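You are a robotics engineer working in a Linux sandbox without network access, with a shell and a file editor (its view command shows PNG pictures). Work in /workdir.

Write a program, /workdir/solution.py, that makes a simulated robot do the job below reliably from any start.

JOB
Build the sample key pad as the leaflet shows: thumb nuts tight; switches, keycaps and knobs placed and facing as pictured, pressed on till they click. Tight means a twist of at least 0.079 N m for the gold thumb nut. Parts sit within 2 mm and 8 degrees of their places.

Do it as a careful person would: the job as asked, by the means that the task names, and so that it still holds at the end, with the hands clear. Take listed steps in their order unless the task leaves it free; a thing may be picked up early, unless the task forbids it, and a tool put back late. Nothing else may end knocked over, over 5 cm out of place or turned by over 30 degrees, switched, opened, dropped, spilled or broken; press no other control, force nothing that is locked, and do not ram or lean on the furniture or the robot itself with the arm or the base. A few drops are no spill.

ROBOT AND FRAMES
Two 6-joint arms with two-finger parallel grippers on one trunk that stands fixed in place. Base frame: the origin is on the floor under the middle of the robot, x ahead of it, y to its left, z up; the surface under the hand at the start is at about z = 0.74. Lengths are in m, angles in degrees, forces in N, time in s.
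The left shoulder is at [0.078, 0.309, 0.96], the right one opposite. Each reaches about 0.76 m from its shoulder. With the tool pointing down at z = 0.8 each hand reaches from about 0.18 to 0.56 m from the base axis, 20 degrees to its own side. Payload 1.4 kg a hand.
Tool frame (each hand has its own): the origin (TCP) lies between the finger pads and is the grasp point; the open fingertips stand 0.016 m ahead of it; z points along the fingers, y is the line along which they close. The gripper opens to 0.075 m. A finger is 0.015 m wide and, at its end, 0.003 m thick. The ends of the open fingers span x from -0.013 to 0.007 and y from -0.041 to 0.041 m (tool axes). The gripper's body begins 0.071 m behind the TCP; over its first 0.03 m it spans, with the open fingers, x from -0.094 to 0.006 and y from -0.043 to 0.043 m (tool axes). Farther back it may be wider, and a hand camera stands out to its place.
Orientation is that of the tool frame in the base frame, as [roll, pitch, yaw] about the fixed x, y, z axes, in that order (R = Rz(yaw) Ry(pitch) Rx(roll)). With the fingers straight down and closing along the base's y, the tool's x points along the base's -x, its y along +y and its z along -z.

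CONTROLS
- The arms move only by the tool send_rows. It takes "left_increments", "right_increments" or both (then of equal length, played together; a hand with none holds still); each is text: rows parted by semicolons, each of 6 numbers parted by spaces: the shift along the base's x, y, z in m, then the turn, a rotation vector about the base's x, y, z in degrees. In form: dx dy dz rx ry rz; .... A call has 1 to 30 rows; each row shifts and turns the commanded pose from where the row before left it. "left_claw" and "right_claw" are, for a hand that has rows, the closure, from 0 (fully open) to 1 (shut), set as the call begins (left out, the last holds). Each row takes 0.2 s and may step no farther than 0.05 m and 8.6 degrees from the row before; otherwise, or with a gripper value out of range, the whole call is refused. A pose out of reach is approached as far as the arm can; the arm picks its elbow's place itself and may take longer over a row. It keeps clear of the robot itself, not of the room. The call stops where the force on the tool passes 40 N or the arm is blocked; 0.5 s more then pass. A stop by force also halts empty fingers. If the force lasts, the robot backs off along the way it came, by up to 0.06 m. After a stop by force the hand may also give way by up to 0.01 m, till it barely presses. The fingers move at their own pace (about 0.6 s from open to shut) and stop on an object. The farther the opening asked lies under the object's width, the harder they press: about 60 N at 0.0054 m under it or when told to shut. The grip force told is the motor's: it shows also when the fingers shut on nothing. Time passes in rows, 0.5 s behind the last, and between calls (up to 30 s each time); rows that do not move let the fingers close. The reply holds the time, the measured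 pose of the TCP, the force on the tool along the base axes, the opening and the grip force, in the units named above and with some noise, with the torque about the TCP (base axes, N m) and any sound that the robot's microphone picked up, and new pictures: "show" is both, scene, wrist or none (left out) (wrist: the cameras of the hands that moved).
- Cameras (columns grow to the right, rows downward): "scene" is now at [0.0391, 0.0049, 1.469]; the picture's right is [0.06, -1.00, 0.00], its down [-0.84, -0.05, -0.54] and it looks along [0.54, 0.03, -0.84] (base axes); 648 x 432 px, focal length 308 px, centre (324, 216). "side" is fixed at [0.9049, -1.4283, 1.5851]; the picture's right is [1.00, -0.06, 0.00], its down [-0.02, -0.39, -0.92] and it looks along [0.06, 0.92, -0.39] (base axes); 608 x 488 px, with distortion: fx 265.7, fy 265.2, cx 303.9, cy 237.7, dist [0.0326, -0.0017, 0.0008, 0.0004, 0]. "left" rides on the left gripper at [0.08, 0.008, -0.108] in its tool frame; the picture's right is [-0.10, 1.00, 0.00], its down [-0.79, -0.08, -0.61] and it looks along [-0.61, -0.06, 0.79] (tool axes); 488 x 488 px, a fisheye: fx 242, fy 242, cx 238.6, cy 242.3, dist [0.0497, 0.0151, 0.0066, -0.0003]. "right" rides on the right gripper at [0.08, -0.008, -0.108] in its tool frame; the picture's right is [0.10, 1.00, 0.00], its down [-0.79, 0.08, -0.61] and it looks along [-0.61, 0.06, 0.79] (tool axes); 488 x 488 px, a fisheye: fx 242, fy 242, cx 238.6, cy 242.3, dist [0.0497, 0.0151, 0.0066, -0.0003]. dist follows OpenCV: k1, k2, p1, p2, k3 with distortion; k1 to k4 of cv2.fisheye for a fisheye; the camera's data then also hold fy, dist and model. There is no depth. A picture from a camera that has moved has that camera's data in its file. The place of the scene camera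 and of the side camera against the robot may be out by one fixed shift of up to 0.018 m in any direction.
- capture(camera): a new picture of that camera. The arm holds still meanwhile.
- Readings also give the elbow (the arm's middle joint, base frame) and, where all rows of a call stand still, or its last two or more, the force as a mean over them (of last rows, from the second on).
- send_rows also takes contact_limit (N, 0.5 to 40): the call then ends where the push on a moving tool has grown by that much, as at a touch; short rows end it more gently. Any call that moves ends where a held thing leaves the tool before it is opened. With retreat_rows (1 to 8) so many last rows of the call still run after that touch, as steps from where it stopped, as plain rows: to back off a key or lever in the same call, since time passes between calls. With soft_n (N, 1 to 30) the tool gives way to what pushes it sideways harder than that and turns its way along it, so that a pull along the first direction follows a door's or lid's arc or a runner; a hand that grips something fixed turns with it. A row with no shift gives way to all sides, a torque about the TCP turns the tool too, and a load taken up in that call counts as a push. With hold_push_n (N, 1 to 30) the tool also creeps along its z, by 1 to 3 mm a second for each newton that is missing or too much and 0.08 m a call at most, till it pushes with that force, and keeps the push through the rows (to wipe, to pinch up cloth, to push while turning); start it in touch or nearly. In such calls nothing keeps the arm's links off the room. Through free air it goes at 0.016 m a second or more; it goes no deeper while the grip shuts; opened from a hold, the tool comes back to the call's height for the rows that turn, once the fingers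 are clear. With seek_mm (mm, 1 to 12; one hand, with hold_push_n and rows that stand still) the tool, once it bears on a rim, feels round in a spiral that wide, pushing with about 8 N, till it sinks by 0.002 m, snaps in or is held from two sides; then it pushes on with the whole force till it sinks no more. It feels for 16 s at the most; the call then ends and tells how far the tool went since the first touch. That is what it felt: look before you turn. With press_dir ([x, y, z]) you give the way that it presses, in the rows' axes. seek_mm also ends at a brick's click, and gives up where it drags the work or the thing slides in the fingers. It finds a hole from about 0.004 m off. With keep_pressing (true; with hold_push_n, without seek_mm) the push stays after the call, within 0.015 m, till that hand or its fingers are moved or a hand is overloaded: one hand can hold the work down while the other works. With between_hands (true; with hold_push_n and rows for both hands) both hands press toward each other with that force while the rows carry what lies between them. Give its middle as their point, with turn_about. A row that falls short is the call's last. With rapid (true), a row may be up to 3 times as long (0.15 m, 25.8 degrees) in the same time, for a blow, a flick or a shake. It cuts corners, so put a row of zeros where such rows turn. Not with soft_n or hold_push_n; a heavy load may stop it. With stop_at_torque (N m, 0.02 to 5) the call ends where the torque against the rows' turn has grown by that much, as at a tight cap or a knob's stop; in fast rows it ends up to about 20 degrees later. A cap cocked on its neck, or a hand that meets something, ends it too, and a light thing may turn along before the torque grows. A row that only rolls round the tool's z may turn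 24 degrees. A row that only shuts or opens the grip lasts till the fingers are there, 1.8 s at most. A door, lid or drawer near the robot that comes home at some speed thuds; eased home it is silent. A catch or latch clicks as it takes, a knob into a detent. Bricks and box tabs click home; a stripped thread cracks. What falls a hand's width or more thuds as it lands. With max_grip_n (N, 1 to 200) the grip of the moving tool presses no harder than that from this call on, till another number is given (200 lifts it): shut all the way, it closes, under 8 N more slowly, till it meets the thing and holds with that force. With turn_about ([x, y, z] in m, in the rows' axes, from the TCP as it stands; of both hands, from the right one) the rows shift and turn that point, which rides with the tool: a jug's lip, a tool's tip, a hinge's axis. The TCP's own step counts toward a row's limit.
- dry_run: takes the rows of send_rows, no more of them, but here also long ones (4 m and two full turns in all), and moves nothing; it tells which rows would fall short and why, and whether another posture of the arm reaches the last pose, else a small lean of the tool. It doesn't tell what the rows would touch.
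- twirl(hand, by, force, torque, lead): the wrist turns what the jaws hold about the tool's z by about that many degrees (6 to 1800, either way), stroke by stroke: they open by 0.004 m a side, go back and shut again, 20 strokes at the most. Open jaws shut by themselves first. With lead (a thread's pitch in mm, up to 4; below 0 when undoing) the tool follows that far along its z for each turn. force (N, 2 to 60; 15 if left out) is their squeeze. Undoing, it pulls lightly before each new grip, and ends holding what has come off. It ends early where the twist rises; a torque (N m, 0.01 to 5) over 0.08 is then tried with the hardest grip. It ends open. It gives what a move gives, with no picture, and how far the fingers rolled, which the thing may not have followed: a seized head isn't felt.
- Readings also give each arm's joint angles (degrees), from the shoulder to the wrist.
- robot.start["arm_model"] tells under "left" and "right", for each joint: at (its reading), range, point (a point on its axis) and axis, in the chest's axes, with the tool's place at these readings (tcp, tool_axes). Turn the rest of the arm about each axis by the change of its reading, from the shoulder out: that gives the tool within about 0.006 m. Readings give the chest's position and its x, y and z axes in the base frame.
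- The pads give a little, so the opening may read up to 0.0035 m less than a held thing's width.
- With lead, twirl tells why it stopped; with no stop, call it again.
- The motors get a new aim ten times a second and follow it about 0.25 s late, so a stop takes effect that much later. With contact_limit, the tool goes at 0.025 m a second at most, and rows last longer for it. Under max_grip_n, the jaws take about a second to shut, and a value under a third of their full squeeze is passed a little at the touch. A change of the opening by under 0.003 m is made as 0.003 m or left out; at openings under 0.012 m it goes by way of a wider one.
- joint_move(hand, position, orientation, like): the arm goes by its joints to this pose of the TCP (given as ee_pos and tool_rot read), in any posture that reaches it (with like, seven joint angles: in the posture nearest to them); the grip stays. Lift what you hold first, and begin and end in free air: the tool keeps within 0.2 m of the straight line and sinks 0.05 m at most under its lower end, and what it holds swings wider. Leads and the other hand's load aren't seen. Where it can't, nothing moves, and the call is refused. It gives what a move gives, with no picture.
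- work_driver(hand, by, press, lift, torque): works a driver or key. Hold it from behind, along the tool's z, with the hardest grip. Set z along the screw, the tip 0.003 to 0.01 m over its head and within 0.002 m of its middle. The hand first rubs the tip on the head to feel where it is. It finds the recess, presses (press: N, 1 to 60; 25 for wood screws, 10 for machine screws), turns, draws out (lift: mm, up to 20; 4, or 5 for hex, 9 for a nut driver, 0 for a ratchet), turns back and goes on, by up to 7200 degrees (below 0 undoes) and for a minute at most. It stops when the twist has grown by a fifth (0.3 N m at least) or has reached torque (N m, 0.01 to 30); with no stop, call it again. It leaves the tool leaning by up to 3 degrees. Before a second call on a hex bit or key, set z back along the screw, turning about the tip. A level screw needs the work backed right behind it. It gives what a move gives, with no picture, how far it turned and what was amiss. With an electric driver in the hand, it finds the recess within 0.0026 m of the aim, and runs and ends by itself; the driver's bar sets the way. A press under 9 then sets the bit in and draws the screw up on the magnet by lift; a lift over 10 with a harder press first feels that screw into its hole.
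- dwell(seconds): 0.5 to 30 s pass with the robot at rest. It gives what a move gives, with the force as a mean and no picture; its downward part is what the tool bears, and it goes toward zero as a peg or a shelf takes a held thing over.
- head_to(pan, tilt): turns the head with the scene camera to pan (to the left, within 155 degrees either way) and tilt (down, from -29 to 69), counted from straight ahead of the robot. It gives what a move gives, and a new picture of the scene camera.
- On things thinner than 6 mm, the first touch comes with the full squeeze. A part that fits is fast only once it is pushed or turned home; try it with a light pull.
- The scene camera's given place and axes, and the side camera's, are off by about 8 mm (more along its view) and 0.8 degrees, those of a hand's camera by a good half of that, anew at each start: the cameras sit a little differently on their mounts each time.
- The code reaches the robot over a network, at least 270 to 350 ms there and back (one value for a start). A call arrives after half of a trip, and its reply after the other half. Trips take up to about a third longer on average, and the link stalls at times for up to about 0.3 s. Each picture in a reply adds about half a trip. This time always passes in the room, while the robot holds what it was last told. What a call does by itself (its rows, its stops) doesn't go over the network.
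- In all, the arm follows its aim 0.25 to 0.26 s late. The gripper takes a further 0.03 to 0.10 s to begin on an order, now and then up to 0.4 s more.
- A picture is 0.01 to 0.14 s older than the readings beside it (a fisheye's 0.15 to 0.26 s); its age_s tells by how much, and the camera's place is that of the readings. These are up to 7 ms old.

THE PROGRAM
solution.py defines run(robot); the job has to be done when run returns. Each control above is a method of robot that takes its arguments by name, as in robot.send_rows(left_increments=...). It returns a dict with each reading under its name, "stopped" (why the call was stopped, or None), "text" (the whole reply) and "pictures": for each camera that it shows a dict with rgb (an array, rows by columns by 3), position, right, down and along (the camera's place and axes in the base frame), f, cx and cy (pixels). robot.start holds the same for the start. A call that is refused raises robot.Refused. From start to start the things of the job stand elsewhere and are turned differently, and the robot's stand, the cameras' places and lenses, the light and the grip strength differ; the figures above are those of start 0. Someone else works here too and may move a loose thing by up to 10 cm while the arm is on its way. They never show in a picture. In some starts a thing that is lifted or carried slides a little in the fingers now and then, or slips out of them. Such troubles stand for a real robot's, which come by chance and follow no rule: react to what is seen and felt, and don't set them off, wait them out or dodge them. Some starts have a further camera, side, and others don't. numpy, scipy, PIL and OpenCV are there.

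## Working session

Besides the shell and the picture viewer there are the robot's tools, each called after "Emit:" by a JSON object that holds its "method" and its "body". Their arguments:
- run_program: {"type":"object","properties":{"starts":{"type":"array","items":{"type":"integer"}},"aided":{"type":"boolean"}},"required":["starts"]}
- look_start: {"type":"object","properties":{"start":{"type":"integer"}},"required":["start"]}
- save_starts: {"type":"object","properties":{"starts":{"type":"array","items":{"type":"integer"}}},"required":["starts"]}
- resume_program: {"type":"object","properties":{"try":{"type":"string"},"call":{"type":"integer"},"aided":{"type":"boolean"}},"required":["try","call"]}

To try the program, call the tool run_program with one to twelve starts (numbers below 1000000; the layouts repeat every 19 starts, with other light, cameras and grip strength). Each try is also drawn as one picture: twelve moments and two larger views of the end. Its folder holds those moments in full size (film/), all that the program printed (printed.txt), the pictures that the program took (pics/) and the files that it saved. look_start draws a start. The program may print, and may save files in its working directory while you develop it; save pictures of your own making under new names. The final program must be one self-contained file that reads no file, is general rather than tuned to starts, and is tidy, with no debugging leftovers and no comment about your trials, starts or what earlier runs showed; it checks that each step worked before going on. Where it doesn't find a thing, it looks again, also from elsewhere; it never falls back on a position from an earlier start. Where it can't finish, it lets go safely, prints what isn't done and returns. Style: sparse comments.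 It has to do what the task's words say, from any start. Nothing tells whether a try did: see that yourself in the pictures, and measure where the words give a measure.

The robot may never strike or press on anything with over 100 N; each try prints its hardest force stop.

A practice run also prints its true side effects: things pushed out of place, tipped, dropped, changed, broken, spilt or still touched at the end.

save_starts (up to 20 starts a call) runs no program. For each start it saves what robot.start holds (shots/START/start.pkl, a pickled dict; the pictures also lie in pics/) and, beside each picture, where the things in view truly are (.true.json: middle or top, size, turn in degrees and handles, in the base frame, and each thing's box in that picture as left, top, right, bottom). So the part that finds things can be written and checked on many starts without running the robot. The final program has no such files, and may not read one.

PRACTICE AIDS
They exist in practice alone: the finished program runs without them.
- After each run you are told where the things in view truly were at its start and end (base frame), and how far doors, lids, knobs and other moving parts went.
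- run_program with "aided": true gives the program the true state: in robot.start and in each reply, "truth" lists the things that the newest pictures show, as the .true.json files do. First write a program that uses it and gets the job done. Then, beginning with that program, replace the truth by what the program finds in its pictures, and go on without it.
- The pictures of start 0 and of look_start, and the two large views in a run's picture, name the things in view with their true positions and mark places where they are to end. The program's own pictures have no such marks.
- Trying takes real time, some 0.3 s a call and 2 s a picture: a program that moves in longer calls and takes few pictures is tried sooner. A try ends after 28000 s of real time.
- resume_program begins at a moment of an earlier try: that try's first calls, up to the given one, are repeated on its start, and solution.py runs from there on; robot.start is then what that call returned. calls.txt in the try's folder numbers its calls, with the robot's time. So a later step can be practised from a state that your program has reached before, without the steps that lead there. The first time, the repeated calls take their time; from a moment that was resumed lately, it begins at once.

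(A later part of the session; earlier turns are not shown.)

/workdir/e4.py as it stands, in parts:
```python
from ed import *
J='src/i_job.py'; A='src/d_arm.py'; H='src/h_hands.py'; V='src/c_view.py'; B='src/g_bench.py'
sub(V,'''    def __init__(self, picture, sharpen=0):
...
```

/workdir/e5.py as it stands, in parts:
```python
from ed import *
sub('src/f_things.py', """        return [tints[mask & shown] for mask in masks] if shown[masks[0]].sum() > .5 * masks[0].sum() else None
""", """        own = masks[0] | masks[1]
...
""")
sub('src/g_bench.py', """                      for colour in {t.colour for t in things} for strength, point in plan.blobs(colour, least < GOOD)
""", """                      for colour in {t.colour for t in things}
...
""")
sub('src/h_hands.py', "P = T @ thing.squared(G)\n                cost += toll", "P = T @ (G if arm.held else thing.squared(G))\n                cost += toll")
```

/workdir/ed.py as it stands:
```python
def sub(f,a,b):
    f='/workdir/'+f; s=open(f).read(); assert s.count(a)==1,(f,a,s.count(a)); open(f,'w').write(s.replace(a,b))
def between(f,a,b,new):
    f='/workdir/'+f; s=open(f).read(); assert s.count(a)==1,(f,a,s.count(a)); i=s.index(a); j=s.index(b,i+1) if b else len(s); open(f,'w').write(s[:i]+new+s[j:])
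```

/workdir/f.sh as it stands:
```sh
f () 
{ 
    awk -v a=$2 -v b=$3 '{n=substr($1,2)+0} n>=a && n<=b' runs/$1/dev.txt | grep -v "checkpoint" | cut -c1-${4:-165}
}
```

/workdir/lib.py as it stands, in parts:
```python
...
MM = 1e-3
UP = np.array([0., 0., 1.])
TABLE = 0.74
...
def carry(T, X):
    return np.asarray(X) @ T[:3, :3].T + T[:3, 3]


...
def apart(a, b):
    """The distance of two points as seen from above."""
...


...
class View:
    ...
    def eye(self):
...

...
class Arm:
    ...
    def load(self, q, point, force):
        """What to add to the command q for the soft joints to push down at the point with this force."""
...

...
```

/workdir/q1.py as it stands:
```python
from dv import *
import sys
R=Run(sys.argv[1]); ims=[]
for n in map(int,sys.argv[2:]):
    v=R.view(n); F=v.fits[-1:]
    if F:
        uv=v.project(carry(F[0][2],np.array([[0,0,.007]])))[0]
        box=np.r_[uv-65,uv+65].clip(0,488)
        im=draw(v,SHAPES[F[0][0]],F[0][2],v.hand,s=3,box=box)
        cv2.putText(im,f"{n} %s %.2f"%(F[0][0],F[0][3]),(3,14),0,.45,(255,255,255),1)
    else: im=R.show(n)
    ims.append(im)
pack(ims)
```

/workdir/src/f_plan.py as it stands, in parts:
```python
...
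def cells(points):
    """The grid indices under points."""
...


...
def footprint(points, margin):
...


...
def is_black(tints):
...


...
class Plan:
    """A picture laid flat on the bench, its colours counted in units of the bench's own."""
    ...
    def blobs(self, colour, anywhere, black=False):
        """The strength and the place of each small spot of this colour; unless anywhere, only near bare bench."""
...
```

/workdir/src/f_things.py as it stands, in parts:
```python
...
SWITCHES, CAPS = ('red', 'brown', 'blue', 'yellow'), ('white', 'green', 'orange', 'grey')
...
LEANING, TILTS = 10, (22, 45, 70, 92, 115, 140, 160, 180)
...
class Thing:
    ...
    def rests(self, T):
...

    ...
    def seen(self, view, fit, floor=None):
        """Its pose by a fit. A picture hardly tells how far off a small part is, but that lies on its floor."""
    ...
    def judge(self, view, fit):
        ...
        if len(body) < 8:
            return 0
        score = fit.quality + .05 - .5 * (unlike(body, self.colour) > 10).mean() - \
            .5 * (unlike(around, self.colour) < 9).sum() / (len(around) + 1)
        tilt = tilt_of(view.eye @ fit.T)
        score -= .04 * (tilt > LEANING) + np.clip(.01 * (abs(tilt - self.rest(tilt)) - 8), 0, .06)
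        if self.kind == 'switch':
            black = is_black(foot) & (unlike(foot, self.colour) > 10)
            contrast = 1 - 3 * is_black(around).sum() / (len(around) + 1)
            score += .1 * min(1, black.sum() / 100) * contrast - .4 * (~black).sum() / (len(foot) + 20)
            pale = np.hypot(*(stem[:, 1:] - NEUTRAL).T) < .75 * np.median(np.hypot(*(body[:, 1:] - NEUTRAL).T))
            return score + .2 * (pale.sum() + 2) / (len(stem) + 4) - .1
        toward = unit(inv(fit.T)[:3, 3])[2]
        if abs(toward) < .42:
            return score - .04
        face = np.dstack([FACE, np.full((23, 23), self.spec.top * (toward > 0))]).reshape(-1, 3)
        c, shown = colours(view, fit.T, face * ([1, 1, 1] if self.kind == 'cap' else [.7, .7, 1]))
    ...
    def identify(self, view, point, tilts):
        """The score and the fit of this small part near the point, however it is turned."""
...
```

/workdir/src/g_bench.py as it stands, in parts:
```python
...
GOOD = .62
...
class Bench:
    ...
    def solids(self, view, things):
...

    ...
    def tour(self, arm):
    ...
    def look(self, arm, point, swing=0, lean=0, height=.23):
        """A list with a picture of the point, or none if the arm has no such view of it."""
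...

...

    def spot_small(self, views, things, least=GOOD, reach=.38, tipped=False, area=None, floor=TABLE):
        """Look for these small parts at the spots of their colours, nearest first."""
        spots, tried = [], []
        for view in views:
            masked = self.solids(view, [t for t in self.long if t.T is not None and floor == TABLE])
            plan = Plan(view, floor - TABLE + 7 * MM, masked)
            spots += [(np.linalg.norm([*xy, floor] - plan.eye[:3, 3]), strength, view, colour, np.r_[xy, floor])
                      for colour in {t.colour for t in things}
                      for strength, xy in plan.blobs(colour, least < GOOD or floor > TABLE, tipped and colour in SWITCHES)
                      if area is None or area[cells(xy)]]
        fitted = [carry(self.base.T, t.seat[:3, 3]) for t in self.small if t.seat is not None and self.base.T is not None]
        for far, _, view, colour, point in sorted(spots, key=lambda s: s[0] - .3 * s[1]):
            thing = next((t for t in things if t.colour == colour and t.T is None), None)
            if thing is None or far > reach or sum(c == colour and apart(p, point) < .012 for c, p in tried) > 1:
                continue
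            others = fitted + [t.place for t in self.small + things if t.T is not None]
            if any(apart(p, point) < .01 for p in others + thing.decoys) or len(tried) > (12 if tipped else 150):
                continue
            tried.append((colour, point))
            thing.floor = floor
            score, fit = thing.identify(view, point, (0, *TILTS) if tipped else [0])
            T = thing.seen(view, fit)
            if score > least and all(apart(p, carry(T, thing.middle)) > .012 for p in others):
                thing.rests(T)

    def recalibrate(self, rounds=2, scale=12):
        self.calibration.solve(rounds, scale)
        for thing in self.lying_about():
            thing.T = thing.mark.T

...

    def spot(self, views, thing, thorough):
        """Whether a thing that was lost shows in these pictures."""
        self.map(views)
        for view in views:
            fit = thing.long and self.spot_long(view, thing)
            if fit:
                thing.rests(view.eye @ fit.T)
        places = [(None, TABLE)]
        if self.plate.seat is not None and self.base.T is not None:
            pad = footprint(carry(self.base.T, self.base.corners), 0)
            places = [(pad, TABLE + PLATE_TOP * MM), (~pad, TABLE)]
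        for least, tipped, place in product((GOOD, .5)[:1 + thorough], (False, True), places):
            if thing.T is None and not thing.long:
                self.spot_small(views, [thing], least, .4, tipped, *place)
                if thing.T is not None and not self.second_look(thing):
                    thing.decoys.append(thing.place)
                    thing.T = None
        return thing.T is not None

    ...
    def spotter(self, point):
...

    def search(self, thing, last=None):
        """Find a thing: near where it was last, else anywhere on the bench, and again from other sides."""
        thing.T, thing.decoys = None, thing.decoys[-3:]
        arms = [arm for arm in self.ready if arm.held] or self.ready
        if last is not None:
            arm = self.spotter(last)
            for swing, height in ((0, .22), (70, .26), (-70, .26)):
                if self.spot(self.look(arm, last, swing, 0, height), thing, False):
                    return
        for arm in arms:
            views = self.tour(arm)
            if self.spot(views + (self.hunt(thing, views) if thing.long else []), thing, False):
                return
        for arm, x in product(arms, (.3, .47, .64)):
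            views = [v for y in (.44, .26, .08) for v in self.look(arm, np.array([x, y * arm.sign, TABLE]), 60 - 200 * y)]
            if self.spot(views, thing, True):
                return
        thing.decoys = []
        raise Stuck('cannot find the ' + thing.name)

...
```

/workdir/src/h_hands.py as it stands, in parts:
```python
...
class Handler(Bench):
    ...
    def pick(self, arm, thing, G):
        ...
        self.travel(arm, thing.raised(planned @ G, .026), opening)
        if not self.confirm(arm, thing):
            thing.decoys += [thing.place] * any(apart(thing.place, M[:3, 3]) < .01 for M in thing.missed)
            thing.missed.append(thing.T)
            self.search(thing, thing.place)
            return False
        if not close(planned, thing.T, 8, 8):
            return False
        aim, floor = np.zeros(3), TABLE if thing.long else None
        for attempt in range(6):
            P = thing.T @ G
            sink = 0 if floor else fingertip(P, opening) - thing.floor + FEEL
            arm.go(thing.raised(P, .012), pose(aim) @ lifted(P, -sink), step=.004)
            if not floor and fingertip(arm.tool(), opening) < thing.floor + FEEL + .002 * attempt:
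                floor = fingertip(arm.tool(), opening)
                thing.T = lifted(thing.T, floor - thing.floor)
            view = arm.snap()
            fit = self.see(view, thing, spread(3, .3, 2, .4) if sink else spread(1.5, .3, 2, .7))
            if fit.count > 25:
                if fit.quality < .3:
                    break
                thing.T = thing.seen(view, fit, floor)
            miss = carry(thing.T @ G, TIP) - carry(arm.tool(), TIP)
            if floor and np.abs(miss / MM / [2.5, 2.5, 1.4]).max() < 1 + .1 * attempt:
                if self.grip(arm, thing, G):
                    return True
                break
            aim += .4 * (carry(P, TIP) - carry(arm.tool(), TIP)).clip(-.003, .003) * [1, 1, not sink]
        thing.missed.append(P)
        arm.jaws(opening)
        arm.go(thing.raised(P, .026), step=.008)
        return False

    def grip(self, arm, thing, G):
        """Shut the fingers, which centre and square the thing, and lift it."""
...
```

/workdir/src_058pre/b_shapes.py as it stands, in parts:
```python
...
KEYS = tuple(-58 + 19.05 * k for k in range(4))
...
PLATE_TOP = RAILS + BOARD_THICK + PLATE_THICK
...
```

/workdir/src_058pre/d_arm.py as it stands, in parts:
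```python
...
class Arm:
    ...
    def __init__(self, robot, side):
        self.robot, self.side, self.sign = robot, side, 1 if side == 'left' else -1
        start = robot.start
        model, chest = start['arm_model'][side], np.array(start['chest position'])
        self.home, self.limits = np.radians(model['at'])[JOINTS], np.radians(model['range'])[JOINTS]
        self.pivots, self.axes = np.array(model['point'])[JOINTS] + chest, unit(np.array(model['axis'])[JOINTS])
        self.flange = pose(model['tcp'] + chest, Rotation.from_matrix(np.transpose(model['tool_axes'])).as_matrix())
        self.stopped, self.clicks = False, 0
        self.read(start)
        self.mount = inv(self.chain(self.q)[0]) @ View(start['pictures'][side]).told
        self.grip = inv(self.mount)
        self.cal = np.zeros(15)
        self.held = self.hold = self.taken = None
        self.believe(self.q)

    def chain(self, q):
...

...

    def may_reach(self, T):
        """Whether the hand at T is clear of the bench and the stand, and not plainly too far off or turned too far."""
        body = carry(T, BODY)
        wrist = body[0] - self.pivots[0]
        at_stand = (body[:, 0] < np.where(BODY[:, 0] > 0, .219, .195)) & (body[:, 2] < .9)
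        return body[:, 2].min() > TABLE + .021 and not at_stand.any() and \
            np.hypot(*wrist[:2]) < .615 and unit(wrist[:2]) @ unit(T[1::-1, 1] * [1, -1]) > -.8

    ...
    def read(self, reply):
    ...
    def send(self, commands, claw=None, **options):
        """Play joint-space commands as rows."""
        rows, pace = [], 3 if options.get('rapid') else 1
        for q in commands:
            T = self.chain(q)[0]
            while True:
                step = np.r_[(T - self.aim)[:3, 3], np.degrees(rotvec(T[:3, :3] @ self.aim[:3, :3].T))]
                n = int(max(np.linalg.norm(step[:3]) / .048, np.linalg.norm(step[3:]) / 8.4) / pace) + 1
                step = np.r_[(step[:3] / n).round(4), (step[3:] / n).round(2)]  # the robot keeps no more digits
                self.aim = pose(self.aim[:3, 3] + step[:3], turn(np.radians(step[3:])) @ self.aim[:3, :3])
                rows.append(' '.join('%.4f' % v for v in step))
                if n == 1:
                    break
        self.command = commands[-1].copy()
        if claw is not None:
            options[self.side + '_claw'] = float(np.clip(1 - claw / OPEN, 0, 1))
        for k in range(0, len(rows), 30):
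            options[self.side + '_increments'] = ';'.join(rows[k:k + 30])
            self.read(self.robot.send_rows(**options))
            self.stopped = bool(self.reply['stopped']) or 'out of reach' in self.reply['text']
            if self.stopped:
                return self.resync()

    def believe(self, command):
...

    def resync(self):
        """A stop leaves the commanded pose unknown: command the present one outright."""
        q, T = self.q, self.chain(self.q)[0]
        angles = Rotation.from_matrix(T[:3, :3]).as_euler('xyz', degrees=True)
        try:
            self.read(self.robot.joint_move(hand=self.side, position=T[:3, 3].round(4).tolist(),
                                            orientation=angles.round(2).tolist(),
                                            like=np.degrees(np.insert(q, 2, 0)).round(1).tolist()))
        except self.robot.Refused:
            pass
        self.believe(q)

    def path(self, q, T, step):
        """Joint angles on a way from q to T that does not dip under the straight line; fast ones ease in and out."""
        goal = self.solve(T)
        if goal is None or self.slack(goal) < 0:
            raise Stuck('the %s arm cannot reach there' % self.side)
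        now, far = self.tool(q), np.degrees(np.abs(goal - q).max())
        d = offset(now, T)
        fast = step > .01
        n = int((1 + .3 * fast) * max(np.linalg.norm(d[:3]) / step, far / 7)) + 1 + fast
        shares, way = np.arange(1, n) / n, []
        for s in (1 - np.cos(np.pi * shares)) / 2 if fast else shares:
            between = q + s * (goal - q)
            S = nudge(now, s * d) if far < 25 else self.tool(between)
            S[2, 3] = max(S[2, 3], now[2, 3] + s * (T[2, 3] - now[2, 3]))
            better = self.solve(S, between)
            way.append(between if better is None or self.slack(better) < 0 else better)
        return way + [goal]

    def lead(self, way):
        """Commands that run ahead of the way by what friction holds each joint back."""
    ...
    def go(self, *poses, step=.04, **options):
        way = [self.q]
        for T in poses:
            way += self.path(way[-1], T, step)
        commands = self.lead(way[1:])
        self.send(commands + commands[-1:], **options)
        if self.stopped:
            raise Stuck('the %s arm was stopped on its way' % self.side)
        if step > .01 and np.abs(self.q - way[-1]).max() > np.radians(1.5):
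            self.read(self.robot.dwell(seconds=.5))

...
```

```bash
cd /workdir; for d in runs/058_*; do echo "== $d"; grep "DROPPED\|ERROR\|STUCK\|found\|STOPPED" $d/dev.txt | grep -v fumbled | cut -c1-170 | awk '{k=$0; sub(/^\[[^]]*\]/,"",k); if(k!=p) print; p=k}' | head -14; done
```

```text
== runs/058_start228
[218 491s] DROPPED gold nut [ 1.  1. 33.] [([0.3, 0.081, 0.77], -119.0, 0), ([0.302, -0.089, 0.774], 124.0, 0)]
[224 501s]   found gold nut [ 0.31 -0.09  0.77] tilt 0 [([0.3, 0.081, 0.77], -119.0, 0), ([0.302, -0.089, 0.774], 124.0, 0)]
[302 698s] DROPPED red switch [-20.  -6.  17.] [([0.299, 0.051, 0.769], -78.0, 76)]
[312 737s]   found red switch [0.31 0.06 0.77] tilt 76 [([0.299, 0.051, 0.769], -78.0, 76)]
[609 1348s] DROPPED silver knob [ 2.  9. 33.] [([0.422, 0.139, 0.749], -105.0, 90), ([0.301, -0.033, 0.773], 48.0, 0)]
[641 1512s]   found silver knob [0.43 0.14 0.75] tilt 90 [([0.422, 0.139, 0.749], -105.0, 90), ([0.301, -0.033, 0.773], 48.0, 0)]
== runs/058_start229
[123 246s] DROPPED board [ 0.  9. 16.] [([0.375, 0.002, 0.75], -92.0, 0)]
[128 259s]   found board [0.37 0.01 0.74] tilt 0 [([0.375, 0.002, 0.75], -92.0, 0)]
[315 715s] DROPPED brown switch [ 8. -1. 19.] [([0.323, 0.042, 0.766], -90.0, 176)]
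[418 1122s]   STUCK cannot find the brown switch
[1001 3104s] STOPPED ('switch', 'brown', -38.95)
== runs/058_start230
[55 111s]   found board [0.26 0.05 0.75] tilt 1 [([0.268, 0.045, 0.75], 122.0, 0)]
[259 533s] DROPPED gold nut [ 0. -1. 14.] [([0.318, 0.096, 0.77], -157.0, 0), ([0.357, -0.09, 0.747], -103.0, 90)]
[266 552s]   found gold nut [ 0.35 -0.09  0.75] tilt 89 [([0.318, 0.096, 0.77], -157.0, 0), ([0.357, -0.09, 0.747], -103.0, 90)]
[717 1372s]   STUCK cannot get hold of the red switch
[2499 4119s] STOPPED ('switch', 'red', -58.0)
== runs/058_start231
[117 231s]   STUCK the left arm was stopped on its way
[123 240s]   found board [0.38 0.11 0.76] tilt 0 [([0.396, 0.112, 0.765], -84.0, 0)]
[308 679s] DROPPED red switch [16. -0. 29.] [([0.369, 0.019, 0.77], 166.0, 145)]
[340 787s]   found red switch [0.33 0.05 0.77] tilt 79 [([0.369, 0.019, 0.77], 166.0, 145)]
[361 841s]   STUCK the left arm cannot reach there
[380 890s]   found red switch [0.33 0.04 0.77] tilt 65 [([0.372, 0.014, 0.77], 166.0, 145)]
[403 968s]   found red switch [0.33 0.04 0.77] tilt 81 [([0.372, 0.014, 0.77], 166.0, 145)]
[457 1078s]   found red switch [0.36 0.02 0.77] tilt 140 [([0.372, 0.014, 0.77], 166.0, 145)]
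[494 1171s]   found red switch [0.33 0.05 0.77] tilt 98 [([0.372, 0.014, 0.77], 166.0, 145)]
[512 1207s]   STUCK cannot get hold of the red switch
[526 1242s]   found red switch [0.33 0.04 0.77] tilt 66 [([0.371, 0.013, 0.77], 166.0, 145)]
[547 1287s]   found red switch [0.33 0.04 0.77] tilt 80 [([0.371, 0.013, 0.77], 166.0, 145)]
[552 1298s]   STUCK the left arm cannot reach there
[588 1375s]   found red switch [0.33 0.05 0.77] tilt 80 [([0.4, 0.055, 0.747], -154.0, 145)]
== runs/058_start232
[124 268s] DROPPED board [14. -0. 22.] [([0.317, -0.027, 0.774], -90.0, 5)]
[128 279s]   found board [ 0.32 -0.02  0.77] tilt 5 [([0.317, -0.027, 0.774], -90.0, 5)]
[292 701s]   STUCK the left arm cannot reach there
[382 896s] DROPPED yellow switch [ 5. -3. 23.] [([0.337, -0.017, 0.77], 92.0, 145)]
[396 972s]   found yellow switch [ 0.3  -0.01  0.77] tilt 96 [([0.337, -0.017, 0.77], 92.0, 145)]
[444 1083s]   found yellow switch [ 0.3  -0.01  0.77] tilt 97 [([0.337, -0.017, 0.77], 92.0, 145)]
[474 1146s]   STUCK the left arm cannot reach there
[556 1303s]   found yellow switch [ 0.3  -0.01  0.77] tilt 98 [([0.336, -0.016, 0.77], 92.0, 145)]
[575 1350s]   STUCK cannot get hold of the yellow switch
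[686 1685s]   found yellow switch [ 0.3  -0.01  0.77] tilt 104 [([0.336, -0.016, 0.77], 92.0, 145)]
[697 1716s]   STUCK the left arm cannot reach there
[744 1810s]   found yellow switch [0.37 0.01 0.75] tilt 0 [([0.362, 0.007, 0.748], 136.0, 0)]
[896 2139s]   STUCK the left arm cannot reach there
[918 2181s] DROPPED silver knob [-11.   1.  22.] [([0.395, -0.119, 0.749], 103.0, 90), ([0.317, -0.043, 0.773], 118.0, 0)]
== runs/058_start233
[48 111s]   found board [0.26 0.05 0.75] tilt 1 [([0.275, 0.044, 0.75], -46.0, 0)]
[158 325s] DROPPED plate [-16.  -3.  19.] [([0.37, -0.014, 0.754], 99.0, 29)]
[162 336s]   found plate [ 0.36 -0.01  0.75] tilt 29 [([0.37, -0.014, 0.754], 99.0, 29)]
[341 770s] DROPPED red switch [-10.   9.  31.] [([0.3, -0.072, 0.748], -30.0, 90)]
[347 799s]   found red switch [ 0.29 -0.07  0.75] tilt 88 [([0.3, -0.072, 0.748], -30.0, 90)]
[519 1164s] DROPPED green cap [25.  9. 28.] [([0.298, -0.103, 0.745], 101.0, 0)]
[526 1180s]   found green cap [ 0.29 -0.1   0.75] tilt 0 [([0.298, -0.103, 0.745], 101.0, 0)]
== runs/058_start234
[157 325s] DROPPED gold nut [-11.   4.  17.] [([0.327, 0.108, 0.747], 35.0, 90), ([0.6, 0.013, 0.747], -134.0, 0)]
[188 400s]   found gold nut [0.59 0.   0.75] tilt 0 [([0.327, 0.108, 0.747], 35.0, 90), ([0.6, 0.013, 0.747], -134.0, 0)]
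[299 675s]   found gold nut [0.32 0.1  0.75] tilt 96 [([0.327, 0.108, 0.747], 35.0, 90), ([0.318, 0.086, 0.77], -89.0, 0)]
[306 691s]   STUCK the left arm was stopped on its way
[342 754s] STOPPED ('nut', 'gold', 85)
[348 769s]   found gold nut [0.4  0.14 0.75] tilt 91 [([0.412, 0.152, 0.747], -176.0, 90), ([0.318, 0.086, 0.77], -90.0, 0)]
== runs/058_start235
[242 506s] DROPPED gold nut [20. -0. 25.] [([0.359, 0.031, 0.747], -146.0, 180), ([0.581, -0.228, 0.747], -99.0, 0)]
[250 529s]   found gold nut [0.36 0.04 0.75] tilt 166 [([0.359, 0.031, 0.747], -146.0, 180), ([0.581, -0.228, 0.747], -99.0, 0)]
[261 557s]   STUCK something is in the way of the gold nut
[532 1202s] DROPPED brown switch [ 4.  6. 29.] [([0.334, 0.018, 0.77], 73.0, 0)]
[538 1210s]   found brown switch [0.33 0.03 0.77] tilt 0 [([0.334, 0.018, 0.77], 73.0, 0)]
[552 1276s]   found brown switch [0.33 0.03 0.77] tilt 25 [([0.334, 0.018, 0.77], 73.0, 0)]
[592 1430s]   found brown switch [0.33 0.02 0.77] tilt 0 [([0.334, 0.018, 0.77], 73.0, 0)]
[827 1931s] DROPPED silver knob [-14.  -6.  18.] [([0.114, 0.005, 0.749], -20.0, 90), ([0.532, -0.161, 0.748], 17.0, 0)]
[931 2361s]   STUCK cannot find the silver knob
[1713 5394s] STOPPED ('knob', 'silver', 56)
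```

```bash
cd /workdir; . ./f.sh; grep -n "STEP switch red" runs/058_start230/dev.txt | head -2; f 058_start230 345 440 170 | head -60
```

```text
263:[488 988s] === STEP switch red -58.0
379:[717 1372s] === STEP switch red -58.0
[346 681s] plan gold nut tilt 85 right at [341. -90. 758.] swing -25 tilt 30 clash 156 via right at [ 355. -248.  756.] swing 49 tilt 55
[348 683s]   confirm gold nut True pics 1 q 0.65 moved [-0.2 -1.  -0.7 -1.9  2.8  0.1]
[350 686s]     try q 0.62 arm [ -1.4  -0.3 -20.8] fit [ 0.4  1.3 -0.5]
[352 690s]     try q 0.64 arm [  0.8   1.6 -21.4] fit [ 0.3 -0.7 -0.2]
[354 693s]     try q 0.65 arm [  0.7   1.1 -21.3] fit [ 0.3 -0.3 -0.1]
[356 696s]     try q 0.58 arm [  1.3   1.  -21.2] fit [-0.1  0.4  0.6]
[358 699s]     try q 0.57 arm [  2.8   1.5 -21.3] fit [0.2 0.1 2.9]
[360 702s]     try q 0.72 arm [  2.9   1.4 -21.2] fit [ 0.2 -0.2  3.8]
[362 705s] plan gold nut tilt 86 left at [336. -91. 757.] swing 66 tilt 0 clash 158 via left at [409. -14. 756.] swing 101 tilt 3
[366 718s]   confirm gold nut True pics 1 q 0.79 moved [-0.4 -0.2 -2.4  1.1  2.8  0.2]
[368 722s]     try q 0.60 arm [ -0.7   0.4 -22.9] fit [0.2 0.6 0.8]
[370 725s]     try q 0.68 arm [  1.3   1.4 -23.6] fit [-2.8 -1.   3.6]
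[372 728s]     try q 0.62 arm [ -0.    0.9 -23.2] fit [-0.7 -0.1  1. ]
[374 732s]     try q 0.65 arm [ -0.    1.1 -23.5] fit [-1.  -0.4  2.1]
[376 735s]     try q 0.66 arm [ -0.1   0.8 -23.2] fit [-1.8 -0.2  3.7]
[378 738s]     try q 0.64 arm [ -0.8   0.5 -23.2] fit [-1.2  0.5  3.3]
[380 741s] plan gold nut tilt 88 left at [331. -92. 758.] swing 65 tilt 15 clash 158 via left at [408. -16. 758.] swing 102 tilt 13
[382 745s]   confirm gold nut True pics 1 q 0.70 moved [ 0.1  0.2  1.6 -1.   0.7  0. ]
[384 748s]     try q 0.80 arm [  0.4   0.2 -22.3] fit [-1.   0.7  1.1]
[386 752s]     try q 0.55 arm [-3.4  6.   0.5] fit [ 0.1 -1.5 -0.9]
[388 755s]     try q 0.63 arm [-1.6  4.4 -4. ] fit [-0.2 -0.4 -0.3]
[390 758s]     try q 0.60 arm [-1.2  4.2 -2.7] fit [-0.3 -0.1  1.6]
[392 760s]     try q 0.56 arm [-0.4  4.7 -2. ] fit [ 0.3  0.6 -0.4]
[394 764s]     try q 0.59 arm [-2.4  4.6 -1.6] fit [-1.2 -0.4  0.5]
[396 767s] plan gold nut tilt 89 left at [331. -93. 759.] swing -112 tilt 0 clash 144 via left at [407. -18. 757.] swing -77 tilt 0
[399 777s]   confirm gold nut True pics 1 q 0.68 moved [ 2.1 -0.2 -2.   1.9 -1.9  0.4]
[401 781s]     try q 0.66 arm [-5.8  5.9  0.6] fit [ 1.4 -0.3 -1.1]
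[403 784s]     try q 0.70 arm [ 0.1  0.9 -2.5] fit [ 1.   1.  -1.1]
[405 787s]     try q 0.65 arm [-0.5  1.8 -2.4] fit [-0.3  0.5 -0.4]
[407 790s]     try q 0.82 arm [-0.1  2.4  0.9] fit [-1.  -0.3 -1.4]
[407 790s]   grip miss [-0.3  2.5  0.8] q 0.82 floor 3.4 tip 3.4
[410 793s]     held q ['0.72', '0.90'] [-0.4  0.3 -0.5 -0.   0.  -0. ]
[410 793s]   grip True w 12.7 off [-0.3 -0.3 -1.2 -0.  -0.1 -0. ]
[412 798s]     held q ['0.73', '0.82'] [-0.  -0.   0.1 -0.  -0.   0. ]
[417 805s]   confirm gold nut True pics 1 q 0.69 moved [-0.4 -0.7 -2.4  2.2  0.3 -0.3]
[417 805s]   put gold nut [-0.4  0.7 -3.2  2.2  0.3 -0.3]
[417 805s] plan gold nut tilt 90 left at [411. -11. 758.] swing 99 tilt 30 clash 0 via left at [412.  -9. 759.] swing -78 tilt 48
[420 816s]   confirm gold nut True pics 1 q 0.62 moved [-0.3 -1.   1.7 -3.7  2.3 -0.3]
[422 820s]     try q 0.64 arm [ 1.6 -1.1  0.7] fit [ 0.1 -0.8  3.6]
[422 820s]   grip miss [ 1.7 -2.   1. ] q 0.64 floor 2.0 tip 1.8
[425 823s]     held q ['0.84', '0.82'] [-0.6  0.1 -0.5  0.  -0.  -0. ]
[425 823s]   grip True w 12.7 off [ 2.   0.1 -0.6  0.   0.2  0. ]
[428 832s]     held q ['0.68', '0.72'] [-0.7  0.2  0.  -0.  -0.  -0. ]
[434 840s]   confirm gold nut True pics 2 q 0.75 moved [ 3.2 -0.4  1.2 -0.3 -0.3  8.1]
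[434 840s]   put gold nut [  4.3  -2.1   0.7  -1.1 -12.3   8.2]
[434 840s] plan gold nut tilt 0 left at [404. -19. 758.] swing -68 tilt 0 clash 0 direct
[436 846s]   confirm gold nut True pics 1 q 0.84 moved [-2.  -0.3 -1.1  0.1 -0.   0.6]
[438 849s]     try q 0.70 arm [-0.3 -0.3  0.9] fit [2.3 2.5 0.2]
[438 849s]   grip miss [2.  2.1 0.8] q 0.70 floor 0.8 tip 0.7
```

```bash
cd /workdir; export OMP_NUM_THREADS=1 OPENBLAS_NUM_THREADS=1; . ./f.sh; f 058_start230 488 545 170 | head -40; python3 q1.py 058_start230 $(f 058_start230 489 560 | grep "try q\|confirm" | sed -E 's/^\[([0-9]+).*/\1/' | awk 'NR%3==1' | head -8)
```

```text
[488 988s] === STEP switch red -58.0
[488 988s] plan red switch tilt 0 right at [ 556. -133.  758.] swing -31 tilt 15 clash 0 via right at [ 487. -152.  758.] swing -19 tilt 14
[492 1000s]   confirm red switch True pics 1 q 0.65 moved [-1.   0.2 -0.2 -0.1  0.  -0.7]
[494 1003s]     try q 0.60 arm [-5.1  0.9  0.6] fit [ 0.9 -0.9 -0.2]
[496 1006s]     try q 0.61 arm [-5.2 -0.6  0.3] fit [ 0.3 -0.8  0. ]
[498 1009s]     try q 0.60 arm [-2.7 -0.1  0.3] fit [ 0.2 -0.5 -0. ]
[498 1009s]   grip miss [-2.6 -0.6  0.3] q 0.60 floor -1.4 tip -1.1
[501 1013s]     held q ['0.59', '0.58'] [-0.4  0.2 -0.1 -0.2  0.6  0.8]
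[501 1013s]   grip True w 14.4 off [ 1.8  0.2 -0.8 -0.1  2.6 -0.8]
[504 1018s]     held q ['0.58', '0.58'] [-0.1 -0.   0.   0.3  0.1 -1.1]
[509 1025s]   confirm red switch True pics 1 q 0.56 moved [ 0.4  0.4 -0.1 -0.2  0.  -0.8]
[509 1025s]   put red switch [ 5.  -0.6 -0.1 -0.2  0.  -1.1]
[509 1025s] plan red switch tilt 0 right at [ 495. -153.  761.] swing -19 tilt 0 clash 0 direct
[512 1031s]   confirm red switch True pics 1 q 0.57 moved [ 1.3 -0.8  0.   0.   0.   0.7]
[514 1034s]     try q 0.57 arm [-4.6 -0.1  5.3] fit [ 0.  -0.2 -0.1]
[516 1038s]     try q 0.57 arm [-4.9 -1.1  4.9] fit [-0.2  1.1 -0.1]
[518 1041s]     try q 0.59 arm [-3.   0.2  4.6] fit [ 0.4 -0.4  0.3]
[520 1044s]     try q 0.60 arm [-2.2 -0.   4.6] fit [0.  0.1 0.1]
[522 1047s]     try q 0.61 arm [-2.4  0.1  4.3] fit [-0.3  0.6  0.3]
[524 1050s]     try q 0.59 arm [-1.6  0.2  4.2] fit [-0.3  0.2  0.1]
[526 1053s] plan red switch tilt 0 right at [ 494. -150.  761.] swing 70 tilt 0 clash 0 direct
[529 1060s]   confirm red switch True pics 1 q 0.55 moved [-0.3 -0.9  0.8 -0.  -0.   0.4]
[531 1064s]     try q 0.62 arm [-5.6 -0.1  5.1] fit [ 0.1 -0.8 -0.3]
[533 1067s]     try q 0.61 arm [-4.3 -0.1  4.6] fit [ 0.1  0.2 -0.4]
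[535 1070s]     try q 0.52 arm [-2.3  0.5  4.7] fit [-0.   0.  -0.1]
[537 1073s]     try q 0.62 arm [-3.3 -0.7  4.3] fit [-0.2  1.   0.2]
[539 1076s]     try q 0.53 arm [-1.9  0.5  3.9] fit [-0.1  0.8  0.1]
[541 1080s]     try q 0.58 arm [-0.5  1.2  3.9] fit [-0.1 -0.   0.5]
[543 1083s] plan red switch tilt 0 right at [ 494. -154.  760.] swing -109 tilt 0 clash 0 direct
```

```bash
cd /workdir; export OMP_NUM_THREADS=1 OPENBLAS_NUM_THREADS=1; python3 - <<'E'
import pickle,numpy as np
np.set_printoptions(precision=2,suppress=True,linewidth=170)
S=pickle.load(open('runs/058_start230/sent.pkl','rb'))
R=[s for s in S if s[1]=='right']
for s in R:
    if s[0]<530 and (s[0]>262 and s[0]%3==0 or s[0]<262 and s[0]%8==0): print(s[0],np.degrees(s[2]-s[3]),np.degrees(s[3]).round(),s[4][:3])
E
grep ">>" runs/058_start230/dev.txt | head -8 | cut -c1-250
```

```text
112 [ 0.11  1.52 -1.95  0.69  0.19  0.15] [57. 61. 43. 51. 85. 52.] [-1.  -2.1  0.2]
128 [-0.1  -0.89  0.47 -0.22  0.41  0.23] [ 57.  18. 112.  25.  91. -24.] [ 0.2  0.4 -0.6]
264 [-0.24 -0.29 -0.13 -0.07 -0.01  0.22] [27. 41. 82. 57. 88. 37.] [-0.6 -0.6  0.3]
267 [-0.06  0.9  -0.35 -0.2  -0.37 -0.14] [22. 63. 66. 76. 70. 33.] [0.1 0.1 0.8]
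273 [ 0.24 -0.71  0.06  0.29  0.54 -0.13] [22. 62. 67. 74. 71. 33.] [-0.1 -0.9 -0.2]
279 [ 0.08  0.54 -0.01 -0.25  0.23 -0.32] [29. 66. 61. 82. 78. 17.] [-2.1  0.2 -0.2]
285 [ 0.27  3.23 -0.72 -4.99  1.7   0.87] [29. 73. 51. 91. 77. 14.] [-5.8 -5.8 15.9]
291 [-0.    2.69 -0.27 -5.98  1.71  0.85] [28. 73. 51. 90. 77. 15.] [-3.2 -2.  10.5]
294 [0. 0. 0. 0. 0. 0.] [28. 73. 51. 91. 76. 15.] [3.2 0.  4.3]
303 [ 0.92  4.34  1.16 -3.82  0.09  0.3 ] [31. 45. 93. 50. 85. 21.] [ 0.6 -3.3 21. ]
309 [ 1.26  4.13  1.6  -3.68 -0.75  0.73] [31. 47. 89. 53. 84. 20.] [ 4.6 -4.1 20.4]
312 [ 0.63  0.91 -1.58  2.42 -0.67 -0.3 ] [31. 46. 89. 53. 84. 20.] [ 1.  -1.2  3. ]
318 [ 0.77  4.46  0.61 -3.01 -0.1   0.19] [30. 54. 79. 63. 81. 20.] [ 4.5 -1.3 19.5]
324 [ 1.02  4.11  1.52 -3.35  0.13  0.45] [30. 52. 82. 61. 82. 19.] [ 4.8 -1.8 20.4]
330 [ 0.09  1.54 -1.33  1.9  -1.17 -0.78] [29. 65. 61. 81. 80. 16.] [0.4 0.8 2.6]
333 [ 0.51  3.41  0.48 -4.03  0.65 -0.28] [28. 69. 56. 85. 77. 16.] [ 2.6 -1.3 12.4]
339 [ 0.88  3.86  0.48 -3.76  0.76 -0.09] [28. 67. 60. 82. 78. 16.] [ 3.2 -0.5 13.4]
345 [ 0.12  0.4  -0.25 -0.28  0.04 -0.26] [29. 66. 60. 82. 78. 16.] [1.7 0.7 3.7]
351 [ 0.55  3.56  0.09 -4.15  0.26  0.02] [28. 72. 52. 88. 78. 15.] [ 2.4 -0.5 12.8]
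357 [ 0.49  3.35 -0.34 -4.67  0.51 -0.05] [29. 71. 53. 88. 78. 15.] [ 1.7 -1.1 12.2]
363 [-0.59  0.11 -2.98  4.35  0.26 -1.19] [-30.  -0. 110.  68.  88.  -9.] [-0.1  0.1  0.1]
495 [-0.14  1.26 -1.25  2.68 -1.28 -0.34] [17. 65. 55. 45. 97. 30.] [-1.9 -0.7  5.3]
507 [-0.04  0.19 -0.38  0.2  -1.    0.08] [18. 47. 92. 22. 96. 17.] [-3.7 -1.1  8.9]
510 [-0.15  0.37 -2.35  3.74 -1.14 -0.35] [16. 62. 57. 59. 89. 18.] [ 0.2  0.5 -0.4]
513 [-0.07  2.49 -1.65  1.78 -0.91 -0.69] [16. 64. 58. 56. 89. 17.] [-1.  -0.8  5.6]
519 [-0.02  0.21 -1.38  3.21 -0.87 -0.38] [16. 63. 59. 56. 89. 18.] [ 2.6 -0.1  4.7]
525 [ 0.04  0.21 -0.51  0.58 -0.15 -0.03] [16. 63. 60. 54. 89. 18.] [0.9 0.2 6.7]
[293 598s]    >> send_rows right hand out of reach, approached as far as the arm can: row 1 (row 1: joint 4 at its end (1 is at the shoulder); short by 0.011 m and 1.0 degrees)
```

```bash
cd /workdir; export OMP_NUM_THREADS=1 OPENBLAS_NUM_THREADS=1; sed -n '292,296p' runs/058_start230/calls.txt; python3 - <<'E'
import pickle,numpy as np,glob
np.set_printoptions(precision=2,suppress=True,linewidth=170)
st,log,_=pickle.load(open('runs/058_start230/log.pkl','rb'))
print(st['arm_model']['right']['range'])
for n,name,kw,r in log:
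    if 292<=n<=295: print(n,name,{k:(v if len(str(v))<90 else '..') for k,v in kw.items()},r.get('right_joint angles'),r.get('right_ee_pos'))
# how often is a joint_move refused, and what residuals do fast moves leave
tot=ref=0
for f in sorted(glob.glob('runs/05[1-8]_*/log.pkl')):
    st,log,_=pickle.load(open(f,'rb')); ns={l[0] for l in log}
    gaps=[n for n in range(min(ns),max(ns)) if n not in ns]
    jm=sum(l[1]=='joint_move' for l in log); dw=sum(l[1]=='dwell' for l in log)
    if gaps or dw>8: print(f[5:17],'joint_moves',jm,'refused',gaps[:5],'dwells',dw)
    tot+=jm
print(tot)
E
```

```text
292 597.3 s capture
293 598.5 s send_rows
294 600.0 s send_rows
295 603.8 s send_rows
296 605.0 s dwell
[[-148.0, 173.0], [-88.0, 118.0], [0.0, 0.0], [2.0, 175.0], [-88.0, 88.0], [2.0, 178.0], [-118.0, 118.0]]
292 capture {'camera': 'right'} None None
293 send_rows {'max_grip_n': 200, 'right_claw': 0.6599999999999999, 'right_increments': '..'} [28.3, 72.9, 0.0, 50.8, 90.6, 76.4, 14.6] [0.3381, -0.0937, 0.7827]
295 send_rows {'right_increments': '0.0064 -0.0006 0.0046 -0.2300 -4.6500 0.1000;0.0000 0.0000 0.0000 0.0000 -0.0000 0.0000'} [28.3, 69.2, 0.0, 56.5, 86.0, 77.3, 16.4] [0.3383, -0.0949, 0.7832]
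051_start122 joint_moves 0 refused [] dwells 16
051_start123 joint_moves 0 refused [] dwells 13
058_start229 joint_moves 0 refused [] dwells 22
058_start230 joint_moves 0 refused [294] dwells 168
17
```

```bash
cd /workdir; export OMP_NUM_THREADS=1 OPENBLAS_NUM_THREADS=1; python3 - <<'E'
import pickle,numpy as np,glob
np.set_printoptions(precision=1,suppress=True,linewidth=170)
J=[0,1,3,4,5,6]; allr=[]
for f in sorted(glob.glob('runs/05[1-8]_*/log.pkl')):
    st,log,_=pickle.load(open(f,'rb')); S={s[0]:s for s in pickle.load(open(f.replace('log','sent'),'rb'))}
    res=[]
    for n,name,kw,r in log:
        if name=='dwell' and n-1 in S:
            s=S[n-1]; d=np.degrees(s[2])-np.array(r[s[1]+'_joint angles'])[J]; res.append((np.abs(d).max(),n,d))
    big=[r for r in res if r[0]>1.5]
    allr+=[r[0] for r in res if '230' not in f]
    if big: print(f[5:17],len(res),len(big),[(b[1],b[2]) for b in big[:2]])
print(np.percentile(allr,[50,90,99]),len(allr))
E
```

```text
051_start120 2 2 [(85, array([ 0.2, -1.3,  1.7, -1. ,  0.2,  0. ])), (427, array([-0.4,  1.6, -2.1,  1.2, -0.4,  0.4]))]
051_start122 16 11 [(646, array([ 0.3,  0.4, -2.5,  1.2,  0. ,  0.5])), (910, array([ 0. ,  1.7, -2.4,  1.2, -0.2, -0.2]))]
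051_start123 13 12 [(105, array([ 0.2, -0.2,  1.6, -1. ,  0.2,  0.4])), (154, array([  0.2,   3.5, -10. ,  16.8,  -0.1,   0.2]))]
051_start124 1 1 [(79, array([ 0.3, -0.6,  1.7, -0.9,  0.3,  0.1]))]
051_start125 1 1 [(149, array([ 0.2,  0.4,  1. ,  4.4,  0.2, -0.4]))]
054_start152 1 1 [(537, array([-0. ,  0.1,  1.7, -1.4,  0.1,  0.1]))]
054_start153 4 1 [(51, array([ 0.1, -0.5,  2. , -0.9,  0.2,  0.4]))]
054_start160 1 1 [(197, array([ 0.1, -1.8,  1.9, -1.3, -0. ,  0.2]))]
054_start169 1 1 [(556, array([ 0.2,  1.3, -1.6,  0.6,  0. ,  0.2]))]
056_start209 5 2 [(967, array([-0.3,  1.6, -2.1,  1. ,  0.3, -0.6])), (1063, array([-0.3, -0.5,  1.6, -1. ,  0. , -0.3]))]
057_start210 6 5 [(68, array([ 0.1,  1.6, -2.1,  1. ,  0.1, -0.5])), (88, array([-0.2, -2.6,  5.8, -2.9, -0.1,  0.5]))]
057_start213 1 1 [(388, array([-0.1,  1.3, -1.9,  0.4, -0.4, -0.5]))]
057_start215 4 1 [(251, array([ 0.1,  1.9, -2.8,  1.4,  0.1,  0.3]))]
057_start220 1 1 [(131, array([ 0.2, -0.5,  2.1, -1.3,  0.1,  0.2]))]
057_start222 3 2 [(542, array([ 0.3,  1.5, -1.9,  1. , -0.2,  0.7])), (760, array([ 0.2, -0.4,  1.8, -1.1, -0.1,  0.5]))]
058_start229 22 17 [(126, array([ 0.3,  1.6, -2. ,  0.7,  0.1,  0.3])), (221, array([ 0.2, -0.5,  2.5, -1.4, -0. ,  0.1]))]
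058_start230 168 165 [(113, array([ 0.1,  1.5, -2. ,  0.7,  0.2,  0.1])), (297, array([ 0. ,  1.4, -1.4,  2.2, -0.7, -0.4]))]
058_start231 4 2 [(212, array([ 0.2, -0.4,  1.3, -1.7,  0.4,  0.5])), (351, array([ 0.1,  1.1, -1. ,  1.7, -0.1,  0.1]))]
058_start233 1 1 [(108, array([ 0. , -0.6,  2.2, -1.2,  0.3,  0.4]))]
058_start235 8 6 [(40, array([ 0. ,  1.9, -2.7,  1.6, -0.2, -0.3])), (1003, array([-0.1, -0.4,  1.6, -1.1, -0.2, -0.3]))]
[1.8 3.1 6.5] 109
```

```bash
cd /workdir; export OMP_NUM_THREADS=1 OPENBLAS_NUM_THREADS=1; . ./f.sh; f 058_start234 299 318 200 | head -30; python3 q1.py 058_start234 $(python3 - <<'E'
import pickle
v=pickle.load(open('runs/058_start234/log.pkl','rb'))[2]
print(*[e['n'] for e in v if 298<=e['n']<=312][:4])
E
)
```

```text
[299 675s]   found gold nut [0.32 0.1  0.75] tilt 96 [([0.327, 0.108, 0.747], 35.0, 90), ([0.318, 0.086, 0.77], -89.0, 0)]
[299 675s] plan gold nut tilt 96 left at [316. 107. 757.] swing -21 tilt 41 clash 230 via left at [442. 131. 758.] swing -120 tilt 32
[302 684s]   confirm gold nut True pics 2 q 0.83 moved [  0.6   0.2   3.   -0.2 -12.5  -0.3]
[302 684s] plan gold nut tilt 83 left at [314. 109. 758.] swing -21 tilt 41 clash 193 via left at [442. 132. 757.] swing -120 tilt 29
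[304 687s]   confirm gold nut True pics 1 q 0.73 moved [ 0.1 -0.1 -1.2 -0.3  2.9 -0.4]
[305 690s]    >> send_rows stopped in row 7 (left hand): the force on the tool passed its limit at 46 N (the readings are from after the stop); the commanded pose is now the measured one
[306 691s]   STUCK the left arm was stopped on its way
[306 691s] === STEP nut gold 85
[306 691s] plan gold nut tilt 86 left at [315. 109. 757.] swing -21 tilt 41 clash 195 via left at [442. 131. 757.] swing -119 tilt 32
[308 694s]   confirm gold nut True pics 1 q 0.74 moved [-0.3  0.6 -0.4  0.3 -0.8  0.3]
[309 697s]    >> send_rows stopped in row 7 (left hand): the force on the tool passed its limit at 46 N (the readings are from after the stop); the commanded pose is now the measured one
[310 698s]   STUCK the left arm was stopped on its way
[310 698s] === STEP nut gold 85
[310 698s] plan gold nut tilt 86 left at [314. 108. 757.] swing -21 tilt 41 clash 196 via left at [442. 131. 757.] swing -120 tilt 32
[312 700s]   confirm gold nut True pics 1 q 0.82 moved [-0.1 -0.3  2.5  0.5 -4.2  0.3]
[313 703s]    >> send_rows stopped in row 9 (left hand): the force on the tool passed its limit at 47 N (the readings are from after the stop); the commanded pose is now the measured one
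[314 704s]   STUCK the left arm was stopped on its way
[314 704s] === STEP nut gold 85
[314 704s] plan gold nut tilt 81 left at [314. 110. 758.] swing -21 tilt 41 clash 134 via left at [443. 132. 757.] swing -120 tilt 27
[316 707s]   confirm gold nut True pics 1 q 0.78 moved [ 0.2  0.1 -1.6 -0.3  4.  -0.3]
[317 710s]    >> send_rows stopped in row 7 (left hand): the force on the tool passed its limit at 46 N (the readings are from after the stop); the commanded pose is now the measured one
[318 711s]   STUCK the left arm was stopped on its way
[318 711s] === STEP nut gold 85
[318 711s] plan gold nut tilt 85 left at [314. 109. 757.] swing -21 tilt 41 clash 195 via left at [442. 131. 757.] swing -120 tilt 31
```

```bash
cd /workdir; export OMP_NUM_THREADS=1 OPENBLAS_NUM_THREADS=1; grep -n "16.5\|MARK" src/b_shapes.py; python3 - <<'E'
from ed import *
T='src/f_things.py'; B='src/g_bench.py'; H='src/h_hands.py'; A='src/d_arm.py'
sub(A, "        self.stopped, self.clicks = False, 0\n", "        self.stopped, self.adrift, self.clicks = False, False, 0\n")
sub(A, """        rows, pace = [], 3 if options.get('rapid') else 1
""", """        commands, rows, pace = self.within(commands), [], 3 if options.get('rapid') else 1
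""")
sub(A, """    def may_reach(self, T):""", """    def within(self, q):
        return np.clip(q, *(self.limits + [.005, -.005]).T)

    def may_reach(self, T):""")
between(A, "    def resync(self):", "    def path(self", '''    def resync(self):
        """A stop leaves the commanded pose unknown: command the present one outright."""
        q = self.within(self.q)
        T = self.chain(q)[0]
        angles = Rotation.from_matrix(T[:3, :3]).as_euler('xyz', degrees=True)
        try:
            self.read(self.robot.joint_move(hand=self.side, position=T[:3, 3].round(4).tolist(),
                                            orientation=angles.round(2).tolist(),
                                            like=np.degrees(np.insert(q, 2, 0)).round(1).tolist()))
            self.adrift = False
        except self.robot.Refused:
            self.adrift = True
        self.believe(q)

''')
sub(A, """        if step > .01 and np.abs(self.q - way[-1])""", """        if step > .01 and self.adrift:
            self.resync()
            self.send(self.lead(way[-1:]) * 2)
        if step > .01 and np.abs(self.q - way[-1])""")
sub(H, """        aim, floor = np.zeros(3), TABLE if thing.long else None
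""", """        aim, floor = np.zeros(3), TABLE if thing.long else None
        thing.missed.append(thing.T @ G)
""")
sub(H, """                if self.grip(arm, thing, G):
                    return True
""", """                if self.grip(arm, thing, G):
                    thing.missed.pop()
                    return True
""")
sub(H, "        thing.missed.append(P)\n", "")
between(B, "    def spot_small(", "    def recalibrate(", '''    def spot_small(self, views, things, least=GOOD, reach=.38, tipped=False, area=None, floor=TABLE):
        """Look for these small parts at the spots of their colours, nearest first."""
        spots, tried, fixed = [], [], []
        for view in views:
            masked = self.solids(view, [t for t in self.long if t.T is not None and floor == TABLE])
            plan = Plan(view, floor - TABLE + 7 * MM, masked)
            spots += [(np.linalg.norm([*xy, floor] - plan.eye[:3, 3]), strength, view, colour, np.r_[xy, floor])
                      for colour in {t.colour for t in things}
                      for strength, xy in plan.blobs(colour, least < GOOD or floor > TABLE, tipped and colour in SWITCHES)
                      if area is None or area[cells(xy)]]
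        if floor > TABLE:
            fixed = [t.seat[:3, 3] for t in self.small if t.seat is not None] + [[x * MM, MARKS * MM, 0] for x in KEYS]
            fixed = list(carry(self.base.T, fixed))
        for far, _, view, colour, point in sorted(spots, key=lambda s: s[0] - .3 * s[1]):
            thing = next((t for t in things if t.colour == colour and t.T is None), None)
            if thing is None or far > reach or sum(c == colour and apart(p, point) < .012 for c, p in tried) > 1:
                continue
            others = fixed + [t.place for t in self.small + things if t.T is not None]
            if any(apart(p, point) < .01 for p in others + thing.decoys) or len(tried) > (12 if tipped else 150):
                continue
            tried.append((colour, point))
            thing.floor = floor
            score, fit = thing.identify(view, point, (0, *TILTS) if tipped else [0])
            T = thing.seen(view, fit)
            if score > least and all(apart(p, carry(T, thing.middle)) > .012 for p in others):
                thing.rests(T)

''')
sub(B, "def spot(self, views, thing, thorough):", "def spot(self, views, thing, thorough, area=None, floor=TABLE):")
between(B, "        places = [(None, TABLE)]", "                if thing.T is not None and not self.second_look", '''        for least, tipped in product((GOOD, .5)[:1 + thorough], (False, True)):
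            if thing.T is None and not thing.long:
                self.spot_small(views, [thing], least, .4, tipped, area, floor)
''')
sub(B, """        for arm in arms:
            views = self.tour(arm)
""", """        if self.plate.seat is not None and self.base.T is not None and not thing.long:
            top = carry(self.base.T, PLATE_TOP * MM * UP)
            views = [v for swing in (60, -60) for v in self.look(self.spotter(top), top, swing, 0, .2)]
            if self.spot(views, thing, True, footprint(carry(self.base.T, self.base.corners), 0), top[2]):
                return
        for arm in arms:
            views = self.tour(arm)
""")
sub(B, "near where it was last, else anywhere on the bench,", "near where it was last, on the pad, else anywhere on the bench,")
sub(T, "contrast = 1 - 3 * is_black(around).sum() / (len(around) + 1)", "contrast = 1 - 3 * is_black(around).sum() / (len(around) + 1) * (self.floor == TABLE)")
E
sed -n 100,135p src/b_shapes.py
```

```text
138:        s.mark(PLATE_THICK, square(14, 7, x, -16.5))
        out.append(np.where(enter < leave, enter, np.inf))
    return np.array(out)


STUDS, SHAFTS = (-85, 85), (28, 56)
KEYS = tuple(-58 + 19.05 * k for k in range(4))
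DECK, RAILS, STUD_TOP = 12, 16, 30
BOARD_THICK, PLATE_THICK, SHAFT_TOP = 1.6, 5, 19.6
PLATE_TOP = RAILS + BOARD_THICK + PLATE_THICK


def base_shape():
    s = Shape().prism(2, DECK, rounded(189.4, 49.8, 5), smooth=True)
    for x in STUDS:
        s.prism(DECK, RAILS, square(140, 5, 0, np.sign(x) * 14))
        s.prism(DECK, RAILS, circle(9.5, x, n=6))
        s.prism(RAILS, STUD_TOP - .5, circle(4, x, n=12), smooth=True)
    return s.mark(DECK, square(60, 6.2, -50, -21.9))


def board_shape():
    s = Shape().prism(0, BOARD_THICK, square(186, 44), soft=(0,))
    for x in STUDS:
        s.mark(BOARD_THICK, circle(4.7, x, n=8)).mark(BOARD_THICK, circle(9.4, x, n=16))
    for x in KEYS:
        s.mark(BOARD_THICK, circle(3.5, x, n=8)).mark(BOARD_THICK, circle(8.2, x, n=16))
    for x in SHAFTS:
        s.prism(BOARD_THICK, 7.6, square(12, x=x))
        s.prism(7.6, SHAFT_TOP - .5, circle(5.9, x, n=12), smooth=True)
    return s


def plate_shape():
    s = Shape().prism(0, PLATE_THICK, square(188, 46), solid=False)
    holes = sorted([(x, 4.6) for x in STUDS] + [(x, 14.3) for x in KEYS] + [(x, 14.7) for x in SHAFTS])
    for x, size in holes:
```

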